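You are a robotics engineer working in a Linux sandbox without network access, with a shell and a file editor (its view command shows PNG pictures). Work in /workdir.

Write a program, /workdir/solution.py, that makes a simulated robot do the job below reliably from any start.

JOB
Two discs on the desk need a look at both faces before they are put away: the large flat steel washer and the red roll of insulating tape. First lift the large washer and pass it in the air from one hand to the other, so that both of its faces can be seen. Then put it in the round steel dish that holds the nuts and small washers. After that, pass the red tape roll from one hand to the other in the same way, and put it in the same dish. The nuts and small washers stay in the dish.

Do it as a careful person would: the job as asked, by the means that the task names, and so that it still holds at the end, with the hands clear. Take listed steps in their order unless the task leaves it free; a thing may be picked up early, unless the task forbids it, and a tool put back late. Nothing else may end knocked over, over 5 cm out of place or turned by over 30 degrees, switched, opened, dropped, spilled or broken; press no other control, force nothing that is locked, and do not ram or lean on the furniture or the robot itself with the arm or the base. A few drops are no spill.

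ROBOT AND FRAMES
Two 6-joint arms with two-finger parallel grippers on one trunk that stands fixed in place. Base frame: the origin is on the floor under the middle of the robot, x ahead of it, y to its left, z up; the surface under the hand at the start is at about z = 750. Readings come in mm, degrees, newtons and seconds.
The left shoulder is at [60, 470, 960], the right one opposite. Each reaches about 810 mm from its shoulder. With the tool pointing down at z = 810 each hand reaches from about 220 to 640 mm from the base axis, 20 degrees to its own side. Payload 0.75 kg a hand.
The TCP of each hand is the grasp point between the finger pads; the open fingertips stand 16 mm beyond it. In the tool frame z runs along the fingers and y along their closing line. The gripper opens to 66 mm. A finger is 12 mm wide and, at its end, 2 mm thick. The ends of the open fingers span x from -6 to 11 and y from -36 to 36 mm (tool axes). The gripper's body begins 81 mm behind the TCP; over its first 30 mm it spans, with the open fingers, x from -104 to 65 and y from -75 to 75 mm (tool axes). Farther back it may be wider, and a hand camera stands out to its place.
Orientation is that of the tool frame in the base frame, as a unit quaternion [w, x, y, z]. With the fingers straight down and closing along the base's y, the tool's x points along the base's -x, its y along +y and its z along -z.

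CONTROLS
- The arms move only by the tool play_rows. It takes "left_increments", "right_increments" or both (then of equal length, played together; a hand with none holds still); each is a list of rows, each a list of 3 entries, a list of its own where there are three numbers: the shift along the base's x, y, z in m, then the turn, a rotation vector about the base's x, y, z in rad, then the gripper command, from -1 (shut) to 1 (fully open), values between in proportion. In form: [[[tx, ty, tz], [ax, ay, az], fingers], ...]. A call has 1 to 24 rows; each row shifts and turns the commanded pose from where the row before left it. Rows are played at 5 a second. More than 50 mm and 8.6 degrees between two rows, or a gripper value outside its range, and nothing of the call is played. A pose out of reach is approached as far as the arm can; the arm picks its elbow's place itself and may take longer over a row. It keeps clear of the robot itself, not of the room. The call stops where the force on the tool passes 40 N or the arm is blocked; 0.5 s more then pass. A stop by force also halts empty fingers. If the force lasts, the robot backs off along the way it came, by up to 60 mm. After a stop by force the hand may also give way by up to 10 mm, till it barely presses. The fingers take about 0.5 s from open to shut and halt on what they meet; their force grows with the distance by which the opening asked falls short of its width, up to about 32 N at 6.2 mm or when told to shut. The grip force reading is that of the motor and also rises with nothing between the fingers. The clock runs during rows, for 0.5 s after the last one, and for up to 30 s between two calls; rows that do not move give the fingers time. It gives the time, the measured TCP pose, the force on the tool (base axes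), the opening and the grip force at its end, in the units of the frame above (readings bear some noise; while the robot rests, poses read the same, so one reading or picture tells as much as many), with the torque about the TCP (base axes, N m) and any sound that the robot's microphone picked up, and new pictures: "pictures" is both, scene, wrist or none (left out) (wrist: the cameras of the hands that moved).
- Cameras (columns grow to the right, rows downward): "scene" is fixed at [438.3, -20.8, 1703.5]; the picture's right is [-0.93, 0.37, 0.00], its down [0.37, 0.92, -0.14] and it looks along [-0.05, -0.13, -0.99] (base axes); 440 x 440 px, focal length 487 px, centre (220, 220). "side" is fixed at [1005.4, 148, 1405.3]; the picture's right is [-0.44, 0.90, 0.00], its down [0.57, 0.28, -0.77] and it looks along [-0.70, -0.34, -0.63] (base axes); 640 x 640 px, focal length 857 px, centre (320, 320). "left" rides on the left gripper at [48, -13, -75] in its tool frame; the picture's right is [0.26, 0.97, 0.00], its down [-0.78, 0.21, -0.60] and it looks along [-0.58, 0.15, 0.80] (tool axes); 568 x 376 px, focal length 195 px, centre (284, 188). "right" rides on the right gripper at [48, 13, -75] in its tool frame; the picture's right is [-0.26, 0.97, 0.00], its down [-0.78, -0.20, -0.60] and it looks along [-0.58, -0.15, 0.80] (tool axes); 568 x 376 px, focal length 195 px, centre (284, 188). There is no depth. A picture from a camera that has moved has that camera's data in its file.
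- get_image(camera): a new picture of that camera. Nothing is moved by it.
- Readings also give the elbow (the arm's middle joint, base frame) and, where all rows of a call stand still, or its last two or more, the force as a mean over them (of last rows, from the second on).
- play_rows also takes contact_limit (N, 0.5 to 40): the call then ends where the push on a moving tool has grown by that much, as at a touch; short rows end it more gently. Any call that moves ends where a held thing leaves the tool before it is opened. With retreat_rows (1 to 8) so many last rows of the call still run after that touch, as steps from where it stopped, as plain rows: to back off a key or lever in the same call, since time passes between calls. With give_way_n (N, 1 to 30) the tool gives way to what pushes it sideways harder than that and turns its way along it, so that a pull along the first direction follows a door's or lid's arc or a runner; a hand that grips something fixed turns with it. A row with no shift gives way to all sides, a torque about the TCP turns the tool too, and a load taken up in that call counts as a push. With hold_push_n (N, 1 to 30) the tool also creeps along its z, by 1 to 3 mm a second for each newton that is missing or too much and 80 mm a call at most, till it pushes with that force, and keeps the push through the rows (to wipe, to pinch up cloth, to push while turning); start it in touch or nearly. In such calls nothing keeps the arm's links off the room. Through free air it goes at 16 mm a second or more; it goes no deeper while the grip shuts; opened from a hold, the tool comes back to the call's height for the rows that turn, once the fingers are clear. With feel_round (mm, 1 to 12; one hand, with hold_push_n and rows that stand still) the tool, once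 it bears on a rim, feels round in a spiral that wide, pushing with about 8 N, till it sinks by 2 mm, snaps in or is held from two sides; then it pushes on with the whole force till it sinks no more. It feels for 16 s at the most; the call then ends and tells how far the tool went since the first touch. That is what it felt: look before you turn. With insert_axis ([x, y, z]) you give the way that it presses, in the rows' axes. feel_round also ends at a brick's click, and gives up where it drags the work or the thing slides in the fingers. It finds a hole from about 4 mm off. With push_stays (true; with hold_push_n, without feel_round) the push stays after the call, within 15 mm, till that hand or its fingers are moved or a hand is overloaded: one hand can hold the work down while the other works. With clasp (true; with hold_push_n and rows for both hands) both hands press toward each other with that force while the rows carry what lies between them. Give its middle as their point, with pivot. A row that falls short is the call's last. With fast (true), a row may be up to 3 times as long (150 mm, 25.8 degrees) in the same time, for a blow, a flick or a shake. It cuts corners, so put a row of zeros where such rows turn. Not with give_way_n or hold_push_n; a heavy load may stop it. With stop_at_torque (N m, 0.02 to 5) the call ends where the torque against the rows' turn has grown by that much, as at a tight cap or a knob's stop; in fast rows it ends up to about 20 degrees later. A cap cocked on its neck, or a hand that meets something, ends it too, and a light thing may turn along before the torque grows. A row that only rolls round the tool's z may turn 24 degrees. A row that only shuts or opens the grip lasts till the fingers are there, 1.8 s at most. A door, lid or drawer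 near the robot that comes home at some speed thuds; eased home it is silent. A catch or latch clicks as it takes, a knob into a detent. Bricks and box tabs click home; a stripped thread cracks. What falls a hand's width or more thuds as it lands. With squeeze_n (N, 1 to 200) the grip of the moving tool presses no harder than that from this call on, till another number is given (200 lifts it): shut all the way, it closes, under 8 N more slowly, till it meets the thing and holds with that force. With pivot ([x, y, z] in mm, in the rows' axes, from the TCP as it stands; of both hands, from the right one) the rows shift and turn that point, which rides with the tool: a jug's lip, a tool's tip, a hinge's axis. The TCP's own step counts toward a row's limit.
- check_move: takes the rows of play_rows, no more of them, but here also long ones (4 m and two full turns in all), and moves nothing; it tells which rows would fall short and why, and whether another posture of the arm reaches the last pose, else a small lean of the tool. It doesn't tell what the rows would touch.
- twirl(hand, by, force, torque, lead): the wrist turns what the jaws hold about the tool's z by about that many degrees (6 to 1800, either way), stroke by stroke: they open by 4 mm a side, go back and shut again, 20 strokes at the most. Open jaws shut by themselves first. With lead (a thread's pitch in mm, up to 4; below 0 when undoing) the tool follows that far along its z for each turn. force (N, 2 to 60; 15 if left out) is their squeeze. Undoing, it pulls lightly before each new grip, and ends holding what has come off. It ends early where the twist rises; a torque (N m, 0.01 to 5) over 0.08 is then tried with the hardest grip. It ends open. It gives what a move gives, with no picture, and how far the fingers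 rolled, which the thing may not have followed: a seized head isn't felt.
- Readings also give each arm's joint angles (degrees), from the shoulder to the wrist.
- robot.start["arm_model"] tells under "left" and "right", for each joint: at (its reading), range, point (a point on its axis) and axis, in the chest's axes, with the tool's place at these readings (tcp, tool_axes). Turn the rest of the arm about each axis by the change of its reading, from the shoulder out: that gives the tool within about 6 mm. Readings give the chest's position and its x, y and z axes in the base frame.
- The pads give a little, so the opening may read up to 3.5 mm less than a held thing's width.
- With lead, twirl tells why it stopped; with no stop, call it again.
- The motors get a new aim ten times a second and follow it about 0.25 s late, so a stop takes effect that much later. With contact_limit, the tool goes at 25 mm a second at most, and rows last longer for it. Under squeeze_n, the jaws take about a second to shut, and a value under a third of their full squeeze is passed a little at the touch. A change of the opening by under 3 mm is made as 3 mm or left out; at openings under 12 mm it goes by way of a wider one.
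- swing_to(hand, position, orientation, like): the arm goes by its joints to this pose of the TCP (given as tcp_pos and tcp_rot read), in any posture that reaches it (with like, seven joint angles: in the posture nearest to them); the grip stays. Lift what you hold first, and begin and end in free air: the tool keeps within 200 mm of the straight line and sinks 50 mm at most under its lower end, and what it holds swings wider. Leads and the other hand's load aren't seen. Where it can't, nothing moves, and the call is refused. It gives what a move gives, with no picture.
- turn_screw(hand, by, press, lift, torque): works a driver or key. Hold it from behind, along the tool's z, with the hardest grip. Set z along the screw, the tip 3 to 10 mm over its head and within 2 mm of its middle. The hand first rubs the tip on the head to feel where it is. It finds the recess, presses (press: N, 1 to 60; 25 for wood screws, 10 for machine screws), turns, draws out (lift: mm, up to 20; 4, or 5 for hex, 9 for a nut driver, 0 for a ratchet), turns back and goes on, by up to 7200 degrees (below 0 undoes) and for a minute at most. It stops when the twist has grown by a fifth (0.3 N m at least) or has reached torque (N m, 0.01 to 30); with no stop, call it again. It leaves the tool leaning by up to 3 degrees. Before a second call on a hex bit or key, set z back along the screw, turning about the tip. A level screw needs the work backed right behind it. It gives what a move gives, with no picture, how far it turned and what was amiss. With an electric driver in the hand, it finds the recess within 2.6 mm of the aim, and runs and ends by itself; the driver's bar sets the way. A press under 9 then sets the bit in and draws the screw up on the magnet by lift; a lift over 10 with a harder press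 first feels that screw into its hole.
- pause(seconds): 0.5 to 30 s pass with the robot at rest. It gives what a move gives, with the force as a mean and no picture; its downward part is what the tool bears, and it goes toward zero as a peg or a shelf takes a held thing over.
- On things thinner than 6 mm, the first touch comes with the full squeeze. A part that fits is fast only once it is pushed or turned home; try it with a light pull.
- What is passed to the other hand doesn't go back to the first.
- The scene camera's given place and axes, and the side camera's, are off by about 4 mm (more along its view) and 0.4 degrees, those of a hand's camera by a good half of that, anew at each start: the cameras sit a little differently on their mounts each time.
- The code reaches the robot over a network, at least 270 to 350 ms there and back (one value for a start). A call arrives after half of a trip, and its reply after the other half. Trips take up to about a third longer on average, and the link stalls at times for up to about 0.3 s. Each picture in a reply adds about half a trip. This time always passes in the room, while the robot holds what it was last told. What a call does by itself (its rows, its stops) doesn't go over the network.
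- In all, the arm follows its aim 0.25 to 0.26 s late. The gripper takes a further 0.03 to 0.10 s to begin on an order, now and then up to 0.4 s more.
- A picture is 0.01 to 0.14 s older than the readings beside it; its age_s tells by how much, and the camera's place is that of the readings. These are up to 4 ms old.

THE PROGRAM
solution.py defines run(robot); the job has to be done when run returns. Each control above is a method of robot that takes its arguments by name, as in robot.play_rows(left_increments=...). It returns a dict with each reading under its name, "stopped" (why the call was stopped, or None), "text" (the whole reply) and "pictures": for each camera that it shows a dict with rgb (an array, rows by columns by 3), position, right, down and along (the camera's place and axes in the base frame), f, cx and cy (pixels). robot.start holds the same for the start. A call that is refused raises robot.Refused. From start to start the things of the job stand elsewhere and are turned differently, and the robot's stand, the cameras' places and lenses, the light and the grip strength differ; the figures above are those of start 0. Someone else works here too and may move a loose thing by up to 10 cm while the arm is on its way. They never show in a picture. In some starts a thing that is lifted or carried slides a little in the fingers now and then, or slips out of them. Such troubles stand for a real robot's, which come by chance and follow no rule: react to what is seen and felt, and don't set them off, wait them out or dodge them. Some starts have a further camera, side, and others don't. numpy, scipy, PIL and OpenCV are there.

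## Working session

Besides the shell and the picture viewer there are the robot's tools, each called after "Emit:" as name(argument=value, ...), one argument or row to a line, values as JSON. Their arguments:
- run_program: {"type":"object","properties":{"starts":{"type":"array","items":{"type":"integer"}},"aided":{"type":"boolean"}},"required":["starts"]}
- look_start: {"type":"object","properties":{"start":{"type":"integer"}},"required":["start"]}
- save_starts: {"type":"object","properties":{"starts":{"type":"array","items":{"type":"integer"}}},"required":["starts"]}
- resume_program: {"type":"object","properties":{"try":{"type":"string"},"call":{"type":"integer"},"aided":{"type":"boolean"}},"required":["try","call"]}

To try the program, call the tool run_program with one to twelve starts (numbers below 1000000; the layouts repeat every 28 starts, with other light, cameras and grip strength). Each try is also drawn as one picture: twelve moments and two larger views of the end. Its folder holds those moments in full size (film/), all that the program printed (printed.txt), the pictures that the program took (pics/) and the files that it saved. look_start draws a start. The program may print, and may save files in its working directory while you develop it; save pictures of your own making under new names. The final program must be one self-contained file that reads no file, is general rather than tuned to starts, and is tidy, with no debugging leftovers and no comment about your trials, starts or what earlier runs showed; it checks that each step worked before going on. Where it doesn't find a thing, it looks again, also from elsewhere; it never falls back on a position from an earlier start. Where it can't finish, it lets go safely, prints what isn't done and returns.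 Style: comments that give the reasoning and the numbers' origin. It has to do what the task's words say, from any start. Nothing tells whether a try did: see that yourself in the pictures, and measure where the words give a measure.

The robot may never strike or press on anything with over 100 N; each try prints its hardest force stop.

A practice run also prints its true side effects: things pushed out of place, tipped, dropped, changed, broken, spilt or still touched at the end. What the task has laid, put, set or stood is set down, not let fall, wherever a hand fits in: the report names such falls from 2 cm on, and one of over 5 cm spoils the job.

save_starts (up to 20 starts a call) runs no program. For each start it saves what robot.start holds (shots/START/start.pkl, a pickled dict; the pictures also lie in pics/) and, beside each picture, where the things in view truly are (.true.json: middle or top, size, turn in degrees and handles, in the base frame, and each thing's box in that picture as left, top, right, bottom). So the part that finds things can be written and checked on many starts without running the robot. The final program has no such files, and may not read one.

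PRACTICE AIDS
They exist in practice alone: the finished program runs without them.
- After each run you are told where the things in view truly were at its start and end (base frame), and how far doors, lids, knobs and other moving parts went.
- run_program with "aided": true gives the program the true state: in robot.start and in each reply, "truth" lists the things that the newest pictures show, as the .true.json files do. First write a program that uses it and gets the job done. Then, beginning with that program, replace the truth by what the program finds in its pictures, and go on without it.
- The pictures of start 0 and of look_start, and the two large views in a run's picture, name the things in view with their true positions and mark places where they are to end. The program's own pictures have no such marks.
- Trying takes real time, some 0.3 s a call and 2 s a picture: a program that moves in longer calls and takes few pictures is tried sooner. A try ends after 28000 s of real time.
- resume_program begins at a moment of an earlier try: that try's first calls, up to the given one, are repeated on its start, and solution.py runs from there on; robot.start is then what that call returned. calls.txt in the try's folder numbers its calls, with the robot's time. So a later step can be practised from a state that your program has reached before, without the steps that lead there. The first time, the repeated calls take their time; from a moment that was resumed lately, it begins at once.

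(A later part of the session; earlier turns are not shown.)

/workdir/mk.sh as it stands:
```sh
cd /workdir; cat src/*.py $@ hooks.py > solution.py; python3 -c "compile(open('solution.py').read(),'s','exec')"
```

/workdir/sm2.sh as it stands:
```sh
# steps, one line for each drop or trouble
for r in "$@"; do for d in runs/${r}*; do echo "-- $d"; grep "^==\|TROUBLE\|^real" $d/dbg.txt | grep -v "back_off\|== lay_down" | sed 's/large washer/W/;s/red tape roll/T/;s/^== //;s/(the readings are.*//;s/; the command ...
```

Emit:
run_program(
  starts=[146,148,133,143],
  aided=true,
)

```text
start 146: the program ran to its end; ended at 237 s after 97 calls; force stops 0; side effects: tape was dropped, not set down; picture: runs/032_start146/film.png
truly, at the start (base frame, mm): large steel washer middle [468.0, 169.0, 752.0], turned -48.0 degrees; steel parts dish middle [577.0, -64.0, 771.0], turned -129.0 degrees; insulating tape middle [330.0, -92.0, 759.0], turned 138.0 degrees; blue press top middle [400.0, -343.0, 850.0], turned to 0.0 degrees (shut 0.0, open 20.0); gel bottle cap middle [400.0, -343.0, 836.0], turned 154.0 degrees; hand gel bottle middle [400.0, -343.0, 794.0], turned 154.0 degrees; washer middle [550.0, -63.0, 765.0], turned -129.0 degrees; nut middle [575.0, -96.0, 768.0], turned -129.0 degrees; washer middle [572.0, -35.0, 765.0], turned -129.0 degrees; nut middle [600.0, -83.0, 768.0], turned -89.0 degrees; nut middle [608.0, -57.0, 768.0], turned -119.0 degrees; rechargeable battery middle [587.0, 329.0, 778.0], turned 95.0 degrees; rechargeable battery middle [587.0, 365.0, 778.0], turned 58.0 degrees
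truly, at the end (base frame, mm): large steel washer middle [553.0, -70.0, 771.0], turned 45.0 degrees; steel parts dish middle [577.0, -64.0, 771.0], turned -129.0 degrees; insulating tape middle [553.0, -69.0, 782.0], turned 140.0 degrees; blue press top middle [400.0, -343.0, 850.0], turned to 0.0 degrees (shut 0.0, open 20.0); gel bottle cap middle [400.0, -343.0, 836.0], turned 154.0 degrees; hand gel bottle middle [400.0, -343.0, 794.0], turned 154.0 degrees; parts scale tare button middle [394.0, -760.0, 769.0], slid to -0.0 (shut 0.0, open 2.0); parts scale middle [480.0, -705.0, 759.0], turned -90.0 degrees; rechargeable battery middle [587.0, 401.0, 778.0], turned 21.0 degrees; rechargeable battery middle [587.0, 365.0, 778.0], turned 58.0 degrees; rechargeable battery middle [623.0, 401.0, 778.0], turned -90.0 degrees; rechargeable battery middle [587.0, 329.0, 778.0], turned 95.0 degrees; battery rack middle [605.0, 365.0, 761.0], turned -90.0 degrees; rechargeable battery middle [623.0, 365.0, 778.0], turned -53.0 degrees; rechargeable battery middle [623.0, 329.0, 778.0], turned -16.0 degrees
truly, parts that move: blue press top turns from 0 (shut) to 20 (open) degrees: 0 at the start, 0 to 0 on the way, 0 at the end; parts scale tare button slides from 0 (shut) to 2 (open) mm: -0 at the start, -0 to -0 on the way, -0 at the end; test button slides from 0 (shut) to 2 (open) mm: -0 at the start, -0 to -0 on the way, -0 at the end; battery tester lid turns from 0 (shut) to 125 (open) degrees: -0 at the start, -0 to -0 on the way, -0 at the end
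With the red tape roll: dropped on purpose.
With the red tape roll: dropped on purpose.
The large washer was passed and lies in the dish.
The red tape roll was passed and lies in the dish.

start 148: the program ran to its end; ended at 337 s after 121 calls; force stops 0; side effects: tape on the floor; tape was dropped, not set down; picture: runs/032_start148/film.png
truly, at the start (base frame, mm): large steel washer middle [409.0, 93.0, 752.0], turned -94.0 degrees; steel parts dish middle [626.0, -42.0, 771.0], turned -58.0 degrees; insulating tape middle [398.0, -92.0, 759.0], turned -45.0 degrees; blue press top middle [481.0, -375.0, 850.0], turned to 0.0 degrees (shut 0.0, open 20.0); gel bottle cap middle [481.0, -375.0, 836.0], turned 154.0 degrees; hand gel bottle middle [481.0, -375.0, 794.0], turned 154.0 degrees; washer middle [597.0, -37.0, 765.0], turned -58.0 degrees; washer middle [616.0, -67.0, 765.0], turned -58.0 degrees; nut middle [655.0, -54.0, 768.0], turned -58.0 degrees; nut middle [629.0, -10.0, 768.0], turned -48.0 degrees; nut middle [651.0, -26.0, 768.0], turned -18.0 degrees
truly, at the end (base frame, mm): large steel washer middle [608.0, -45.0, 771.0], turned 82.0 degrees; steel parts dish middle [626.0, -42.0, 771.0], turned -58.0 degrees; insulating tape middle [-1483.0, -1796.0, 31.0], turned 58.0 degrees; blue press top middle [481.0, -375.0, 850.0], turned to 0.0 degrees (shut 0.0, open 20.0); gel bottle cap middle [481.0, -375.0, 836.0], turned 154.0 degrees; hand gel bottle middle [481.0, -375.0, 794.0], turned 154.0 degrees; parts scale tare button middle [444.0, -710.0, 769.0], slid to -0.0 (shut 0.0, open 2.0); parts scale middle [530.0, -655.0, 759.0], turned -90.0 degrees; rechargeable battery middle [637.0, 451.0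, 778.0], turned 21.0 degrees; rechargeable battery middle [637.0, 415.0, 778.0], turned 58.0 degrees; circuit board middle [655.0, 595.0, 757.0], turned -90.0 degrees; rechargeable battery middle [637.0, 379.0, 778.0], turned 95.0 degrees; rechargeable battery middle [673.0, 451.0, 778.0], turned -90.0 degrees; battery rack middle [655.0, 415.0, 761.0], turned -90.0 degrees; rechargeable battery middle [673.0, 415.0, 778.0], turned -53.0 degrees
truly, parts that move: blue press top turns from 0 (shut) to 20 (open) degrees: 0 at the start, 0 to 0 on the way, 0 at the end; parts scale tare button slides from 0 (shut) to 2 (open) mm: -0 at the start, -0 to -0 on the way, -0 at the end; test button slides from 0 (shut) to 2 (open) mm: -0 at the start, -0 to -0 on the way, -0 at the end
With the red tape roll: dropped on purpose.
With the red tape roll: dropped on purpose.
With the red tape roll: the right hand's camera doesn't find the red tape roll.
With the red tape roll: no camera finds the red tape roll.
With the red tape roll: the right hand's camera doesn't find the red tape roll.
With the red tape roll: no camera finds the red tape roll.
The large washer was passed and lies in the dish.
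The red tape roll is NOT put away.

start 133: the program ran to its end; ended at 301 s after 103 calls; force stops 0; side effects: tape is still touched; tape was dropped, not set down; insulating tape was let fall 90 cm into its place; picture: runs/032_start133/film.png
truly, at the start (base frame, mm): large steel washer middle [430.0, 10.0, 752.0], turned -5.0 degrees; steel parts dish middle [635.0, -55.0, 771.0], turned 170.0 degrees; insulating tape middle [407.0, -98.0, 759.0], turned -25.0 degrees; blue press top middle [481.0, -268.0, 850.0], turned to 0.0 degrees (shut 0.0, open 20.0); gel bottle cap middle [481.0, -268.0, 836.0], turned 154.0 degrees; hand gel bottle middle [481.0, -268.0, 794.0], turned 154.0 degrees; nut middle [606.0, -69.0, 768.0], turned 170.0 degrees; nut middle [630.0, -85.0, 768.0], turned -150.0 degrees; washer middle [623.0, -31.0, 765.0], turned 170.0 degrees; nut middle [656.0, -79.0, 768.0], turned -180.0 degrees; washer middle [658.0, -37.0, 765.0], turned 170.0 degrees
truly, at the end (base frame, mm): large steel washer middle [608.0, -61.0, 773.0], turned -64.0 degrees; steel parts dish middle [635.0, -55.0, 771.0], turned 170.0 degrees; insulating tape middle [163.0, 74.0, 73.0], turned -10.0 degrees; blue press top middle [481.0, -268.0, 850.0], turned to 0.0 degrees (shut 0.0, open 20.0); gel bottle cap middle [481.0, -268.0, 836.0], turned 154.0 degrees; parts scale middle [530.0, -705.0, 759.0], turned -90.0 degrees; hand gel bottle middle [481.0, -268.0, 794.0], turned 154.0 degrees; rechargeable battery middle [637.0, 401.0, 778.0], turned 21.0 degrees; circuit board middle [655.0, 545.0, 757.0], turned -90.0 degrees; rechargeable battery middle [637.0, 365.0, 778.0], turned 58.0 degrees; rechargeable battery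 middle [673.0, 401.0, 778.0], turned -90.0 degrees; rechargeable battery middle [637.0, 329.0, 778.0], turned 95.0 degrees
truly, parts that move: blue press top turns from 0 (shut) to 20 (open) degrees: 0 at the start, 0 to 0 on the way, 0 at the end; parts scale tare button slides from 0 (shut) to 2 (open) mm: -0 at the start, -0 to -0 on the way, -0 at the end; test button slides from 0 (shut) to 2 (open) mm: -0 at the start, -0 to -0 on the way, -0 at the end
With the red tape roll: dropped on purpose.
With the red tape roll: the right hand's camera doesn't find the red tape roll.
With the red tape roll: no camera finds the red tape roll.
With the red tape roll: the right hand's camera doesn't find the red tape roll.
With the red tape roll: no camera finds the red tape roll.
The large washer was passed and lies in the dish.
The red tape roll is NOT put away.

start 143: the program ran to its end; ended at 410 s after 152 calls; force stops 0; side effects: tape on the floor; tape was dropped, not set down; insulating tape was let fall 16 cm into its place; picture: runs/032_start143/film.png
truly, at the start (base frame, mm): large steel washer middle [342.0, 10.0, 752.0], turned -118.0 degrees; steel parts dish middle [574.0, -69.0, 771.0], turned -104.0 degrees; insulating tape middle [392.0, -185.0, 759.0], turned -77.0 degrees; blue press top middle [369.0, -293.0, 850.0], turned to 0.0 degrees (shut 0.0, open 20.0); gel bottle cap middle [369.0, -293.0, 836.0], turned 154.0 degrees; hand gel bottle middle [369.0, -293.0, 794.0], turned 154.0 degrees; washer middle [557.0, -45.0, 765.0], turned -104.0 degrees; washer middle [549.0, -79.0, 765.0], turned -104.0 degrees; nut middle [599.0, -50.0, 768.0], turned -94.0 degrees; nut middle [585.0, -99.0, 768.0],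 turned -104.0 degrees; nut middle [603.0, -76.0, 768.0], turned -64.0 degrees
truly, at the end (base frame, mm): large steel washer middle [548.0, -74.0, 769.0], turned 95.0 degrees; steel parts dish middle [574.0, -69.0, 771.0], turned -104.0 degrees; blue press top middle [369.0, -293.0, 850.0], turned to 0.0 degrees (shut 0.0, open 20.0); parts scale tare button middle [394.0, -710.0, 769.0], slid to -0.0 (shut 0.0, open 2.0); gel bottle cap middle [369.0, -293.0, 836.0], turned 154.0 degrees; parts scale middle [480.0, -655.0, 759.0], turned -90.0 degrees; hand gel bottle middle [369.0, -293.0, 794.0], turned 154.0 degrees; rechargeable battery middle [587.0, 451.0, 778.0], turned 21.0 degrees; circuit board middle [605.0, 595.0, 757.0], turned -90.0 degrees; battery rack middle [605.0, 415.0, 761.0], turned -90.0 degrees; rechargeable battery middle [623.0, 379.0, 778.0], turned -16.0 degrees; motor test rig lid middle [561.0, -850.0, 807.0], turned to -0.0 degrees (shut 0.0, open 125.0); soldering iron middle [630.0, 763.0, 795.0], turned -155.0 degrees
truly, parts that move: blue press top turns from 0 (shut) to 20 (open) degrees: 0 at the start, 0 to 0 on the way, 0 at the end; parts scale tare button slides from 0 (shut) to 2 (open) mm: -0 at the start, -0 to -0 on the way, -0 at the end; motor test rig lid turns from 0 (shut) to 125 (open) degrees: -0 at the start, -0 to -0 on the way, -0 at the end; test button slides from 0 (shut) to 2 (open) mm: -0 at the start, -0 to -0 on the way, -0 at the end; battery tester lid turns from 0 (shut) to 125 (open) degrees: -0 at the start, -0 to -0 on the way, -0 at the end; battery charger lid turns from 0 (shut) to 125 (open) degrees: -0 at the start, -0 to -0 on the way, -0 at the end; front thumb screw turns from 0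 (shut) to 720 (open) degrees: 0 at the start, 0 to 0 on the way, 0 at the end
With the red tape roll: dropped on purpose.
With the red tape roll: dropped on purpose.
With the red tape roll: the right hand's camera doesn't find the red tape roll.
With the red tape roll: no camera finds the red tape roll.
With the red tape roll: a closer look doesn't find the red tape roll.
With the red tape roll: the right hand's camera doesn't find the red tape roll.
With the red tape roll: no camera finds the red tape roll.
The large washer was passed and lies in the dish.
The red tape roll is NOT put away.
```

```bash
cd /workdir && bash sm2.sh 032 | cut -c1-330
```

```text
-- runs/032_start133
fetch W t0;pass_on W t25;stow W t55;indish True;fetch T t79;pass_on T t102
 DROP edge [480 60 985]
 !! dropped on purpose;fetch T t122;truth [163, 74, 73] tilt 40 dish [626 -44];fallen 22 [402 -68 769] -> None 3s;standing [422 -62 781] [-70 70 0 ];topple right [70 -70 -0 ]
 !! the right hand's camera doesn't find the T;fetch T t182;truth [163, 74, 73] tilt 40 dish [626 -44]
 !! no camera finds the T;fetch T t213;truth [163, 74, 73] tilt 40 dish [626 -44];fallen 26 [414 -68 769] -> None 3s;standing [424 -72 781] [57 81 0 ];topple right [-57 -81 -0 ]
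 !! the right hand's camera doesn't find the T;fetch T t269;truth [163, 74, 73] tilt 40 dish [626 -44]
 !! no camera finds the T;let_go T t300;real 369;
-- runs/032_start143
fetch W t0;pass_on W t24;stow W t52;indish True;fetch T t76;fetch T t104;pass_on T t126
 DROP edge [430 60 985]
 !! dropped on purpose;fetch T t147;truth [338, 414, 759] tilt 180 dish [558 -64];fallen 29 [336 384 769] -> [340 398 766] [-3 4] tilt 6 0.99 0s;pass_on T t176
 DROP edge [430 60 985]
 !! dropped on purpose;fetch T t197;truth [297, 342, 9] tilt 180 dish [558 -64];fallen 36 [400 -154 769] -> None 2s;standing [404 -152 781] [86 50 0 ];topple right [-86 -50 -0 ]
 !! the right hand's camera doesn't find the T;fetch T t250;truth [297, 342, 9] tilt 180 dish [558 -64]
 !! no camera finds the T;fetch T t280;fallen 40 [744 358 769] -> None 7s;standing None
 !! a closer look doesn't find the T;fetch T t327;fallen 42 [400 -154 769] -> None 2s;standing [404 -152 781] [81 57 0 ];topple right [-81 -57 -0 ]
 !! the right hand's camera doesn't find the T;fetch T t380;truth [297, 342, 9] tilt 180 dish [558 -64]
 !! no camera finds the T;let_go T t410;real 476;
-- runs/032_start146
fetch W t0;pass_on W t23;stow W t50;indish True;fetch T t72;pass_on T t94
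 DROP edge [450 60 985]
 !! dropped on purpose;fetch T t115;truth [350, 260, 759] tilt 180 dish [582 -68];fallen 20 [356 252 769] -> [350 261 767] [-0 0] tilt 1 0.97 0s;pass_on T t140
 DROP edge [450 60 985]
 !! dropped on purpose;fetch T t159;truth [428, 261, 759] tilt 0 dish [582 -68];fallen 27 [434 252 769] -> [429 261 768 ] [-0 0] tilt 0 0.98 0s;pass_on T t184;stow T t212;indish True;real 285;
-- runs/032_start148
fetch W t0;pass_on W t24;stow W t53;indish True;fetch T t75;pass_on T t98
 DROP edge [480 60 985]
 !! dropped on purpose;fetch T t118;truth [360, 341, 759] tilt 0 dish [622 -42];fallen 20 [356 338 769] -> [362 337 767] [-1 1] tilt 2 1 0s;pass_on T t141
 DROP edge [480 60 985]
 !! dropped on purpose;fetch T t162;truth [-521, -259, 31] tilt 90 dish [624 -42];fallen 27 [414 -74 769] -> None 3s;standing [418 -74 781] [86 50 0 ];topple right [-86 -50 -0 ]
 !! the right hand's camera doesn't find the T;fetch T t218
 !! no camera finds the T;fetch T t249;truth [-1483, -1796, 31] tilt 90 dish [622 -42];fallen 31 [416 -72 769] -> None 3s;standing [418 -74 781] [81 57 0 ];topple right [-81 -57 -0 ]
 !! the right hand's camera doesn't find the T;fetch T t305;truth [-1483, -1796, 31] tilt 90 dish [622 -42]
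 !! no camera finds the T;let_go T t337;real 391;
```

```bash
cd /workdir && cat e4.py; ls runs | tail -22; head -5 runs/030*/calls.txt; head -12 runs/030*/dbg.txt | cut -c1-160; grep -n "" runs/028_start135/calls.txt | sed -n 10,30p | cut -c1-140
```

```text
import pickle, json
from PIL import Image
def _pic(f):
    j=json.load(open(f+'.json'));j['rgb']=np.array(Image.open(f+'.png').convert('RGB'));return j
def _resumed(robot):
    class F: pass
    f=F();D='/workdir/runs/028_start135/pics/'
    f.start=pickle.load(open('/workdir/shots/135/start.pkl','rb'))
    job=Job(f);job.rig.robot=robot;job.rig.reply=robot.start
    job.arms['left'].opening=35
    b=job.begin
    def begin():
        b();job.giver=job.arms['left'];job.taker=job.arms['right'];job.flat=False
        job.before=View(_pic(D+'002_scene')).without(hull(WASHER,np.array([316,104,754.]),UP,12))
    job.begin=begin
    print(job.put_away(WASHER));job.park()
run=_resumed
027_start161
027_start162
027_start164
027_start167
027_start169
027_start170
027_start171
027_start175
027_start178
028_start129
028_start132
028_start135
028_start146
030_start135
031_start133
031_start143
031_start146
031_start148
032_start133
032_start143
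032_start146
032_start148
1 3.6 s play_rows
2 4.0 s get_image
3 10.1 s play_rows
4 12.2 s play_rows
5 14.1 s play_rows
== fetch large washer t35
  search e roll 440 [ 266. -172.  769.] 0.16
  search l dish 440 [510. -16. 792.] 0.168
  search washer 440 [554. 594. 754.] 0.046
  newcomer [352.  86. 769.] 0.158
== truth [364.0, 83.0, 784.0] tilt 90 dish [510. -16.]
  tr l t42 [308.2  52.7 895. ] err [-4.7  3.6 -8.1] [ 0.8 -0.3 -0.2] F [-8 15  0] w 66.0 q [60 30 81 -1 70  7] tilt 1
  tr l t44 [395.8 119.3 895. ] err [ 1.4 -2.   1. ] [-0.3  0.5 -0.1] F [-13  14  -2] w 66.0 q [46 30 78  0 72 -7] tilt 1
== fallen 0 [352.  86. 754.] -> None 6s
== standing [354.   86.  783.5] [-34.2  94.    0. ]
== topple left [-34.2  94.    0. ]
  tr l t58 [327.2 159.8 911. ] err [-0.1  0.4 -5.2] [-0.   0.7  0.4] F [-7 10  0] w 35.0 q [ 49  16  99   1  65 -21] tilt 1
10:10 23.4 s play_rows
11:11 27.4 s play_rows
12:12 29.1 s play_rows
13:13 31.3 s play_rows
14:14 35.1 s play_rows
15:15 35.5 s get_image
16:16 37.8 s get_image
17:17 40.9 s play_rows
18:18 44.0 s play_rows
19:19 46.8 s play_rows
20:20 50.6 s play_rows
21:21 53.1 s play_rows
22:22 56.3 s play_rows
23:23 59.2 s play_rows
24:24 63.0 s play_rows
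25:25 67.0 s play_rows
26:26 68.9 s play_rows
27:27 76.8 s play_rows
28:28 79.2 s play_rows
29:29 82.9 s play_rows
30:30 83.3 s get_image
```

```bash
cd /workdir && bash mk.sh e4.py && tail -3 solution.py
```

```text
_tp=topple
def topple(arm,disc,c,n,A):
    dbg('== topple',arm.hand,n*100);return _tp(arm,disc,c,n,A)
```

Emit:
resume_program(
  try="028_start135",
  call=14,
  aided=true,
)

```text
start 135: the program ran to its end; ended at 158 s after 44 calls; force stops 0; side effects: none; picture: runs/033_start135/film.png
truly, at the start (base frame, mm): large steel washer middle [318.0, 100.0, 752.0], turned 37.0 degrees; steel parts dish middle [512.0, -20.0, 771.0], turned -63.0 degrees; insulating tape middle [269.0, -174.0, 759.0], turned 10.0 degrees; washer middle [483.0, -12.0, 765.0], turned -63.0 degrees; nut middle [519.0, 11.0, 768.0], turned -53.0 degrees; washer middle [500.0, -44.0, 765.0], turned -63.0 degrees; nut middle [539.0, -6.0, 768.0], turned -23.0 degrees; nut middle [540.0, -35.0, 768.0], turned -63.0 degrees; blue press top middle [272.0, -343.0, 850.0], turned to 0.0 degrees (shut 0.0, open 20.0); gel bottle cap middle [272.0, -343.0, 836.0], turned 154.0 degrees; rechargeable battery middle [537.0, 329.0, 778.0], turned 95.0 degrees; rechargeable battery middle [573.0, 329.0, 778.0], turned -16.0 degrees; rechargeable battery middle [537.0, 365.0, 778.0], turned 58.0 degrees; hand gel bottle middle [272.0, -343.0, 794.0], turned 154.0 degrees; battery rack middle [555.0, 365.0, 761.0], turned -90.0 degrees; rechargeable battery middle [573.0, 365.0, 778.0], turned -53.0 degrees
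truly, at the end (base frame, mm): large steel washer middle [493.0, -23.0, 769.0], turned -133.0 degrees; steel parts dish middle [512.0, -20.0, 771.0], turned -63.0 degrees; insulating tape middle [269.0, -174.0, 759.0], turned 10.0 degrees; blue press top middle [272.0, -343.0, 850.0], turned to 0.0 degrees (shut 0.0, open 20.0); gel bottle cap middle [272.0, -343.0, 836.0], turned 154.0 degrees; hand gel bottle middle [272.0, -343.0, 794.0], turned 154.0 degrees; parts scale middle [430.0, -705.0, 759.0], turned -90.0 degrees; circuit board middle [555.0, 545.0, 757.0], turned -90.0 degrees; parts scale tare button middle [344.0, -760.0, 769.0], slid to -0.0 (shut 0.0, open 2.0); rechargeable battery middle [537.0, 401.0, 778.0], turned 21.0 degrees; rechargeable battery middle [537.0, 365.0, 778.0], turned 58.0 degrees; rechargeable battery middle [573.0, 401.0, 778.0], turned -90.0 degrees; rechargeable battery middle [537.0, 329.0, 778.0], turned 95.0 degrees; soldering iron middle [580.0, 713.0, 795.0], turned -155.0 degrees; rechargeable battery middle [573.0, 365.0, 778.0], turned -53.0 degrees; battery rack middle [555.0, 365.0, 761.0], turned -90.0 degrees
truly, parts that move: blue press top turns from 0 (shut) to 20 (open) degrees: 0 at the start, 0 to 0 on the way, 0 at the end; parts scale tare button slides from 0 (shut) to 2 (open) mm: -0 at the start, -0 to -0 on the way, -0 at the end; test button slides from 0 (shut) to 2 (open) mm: -0 at the start, -0 to -0 on the way, -0 at the end
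True
```

```bash
cd /workdir && bash fin.sh && grep -n "dbg\|pickle\|open(\|truth" solution.py; md5sum solution.py; cp solution.py final_a.py
```

```text
unused ['_', '__init__', 'run']
undefined set() lines 1629 longest 107
89de8979ffc5e0e7a0aa90afa106802f  solution.py
```

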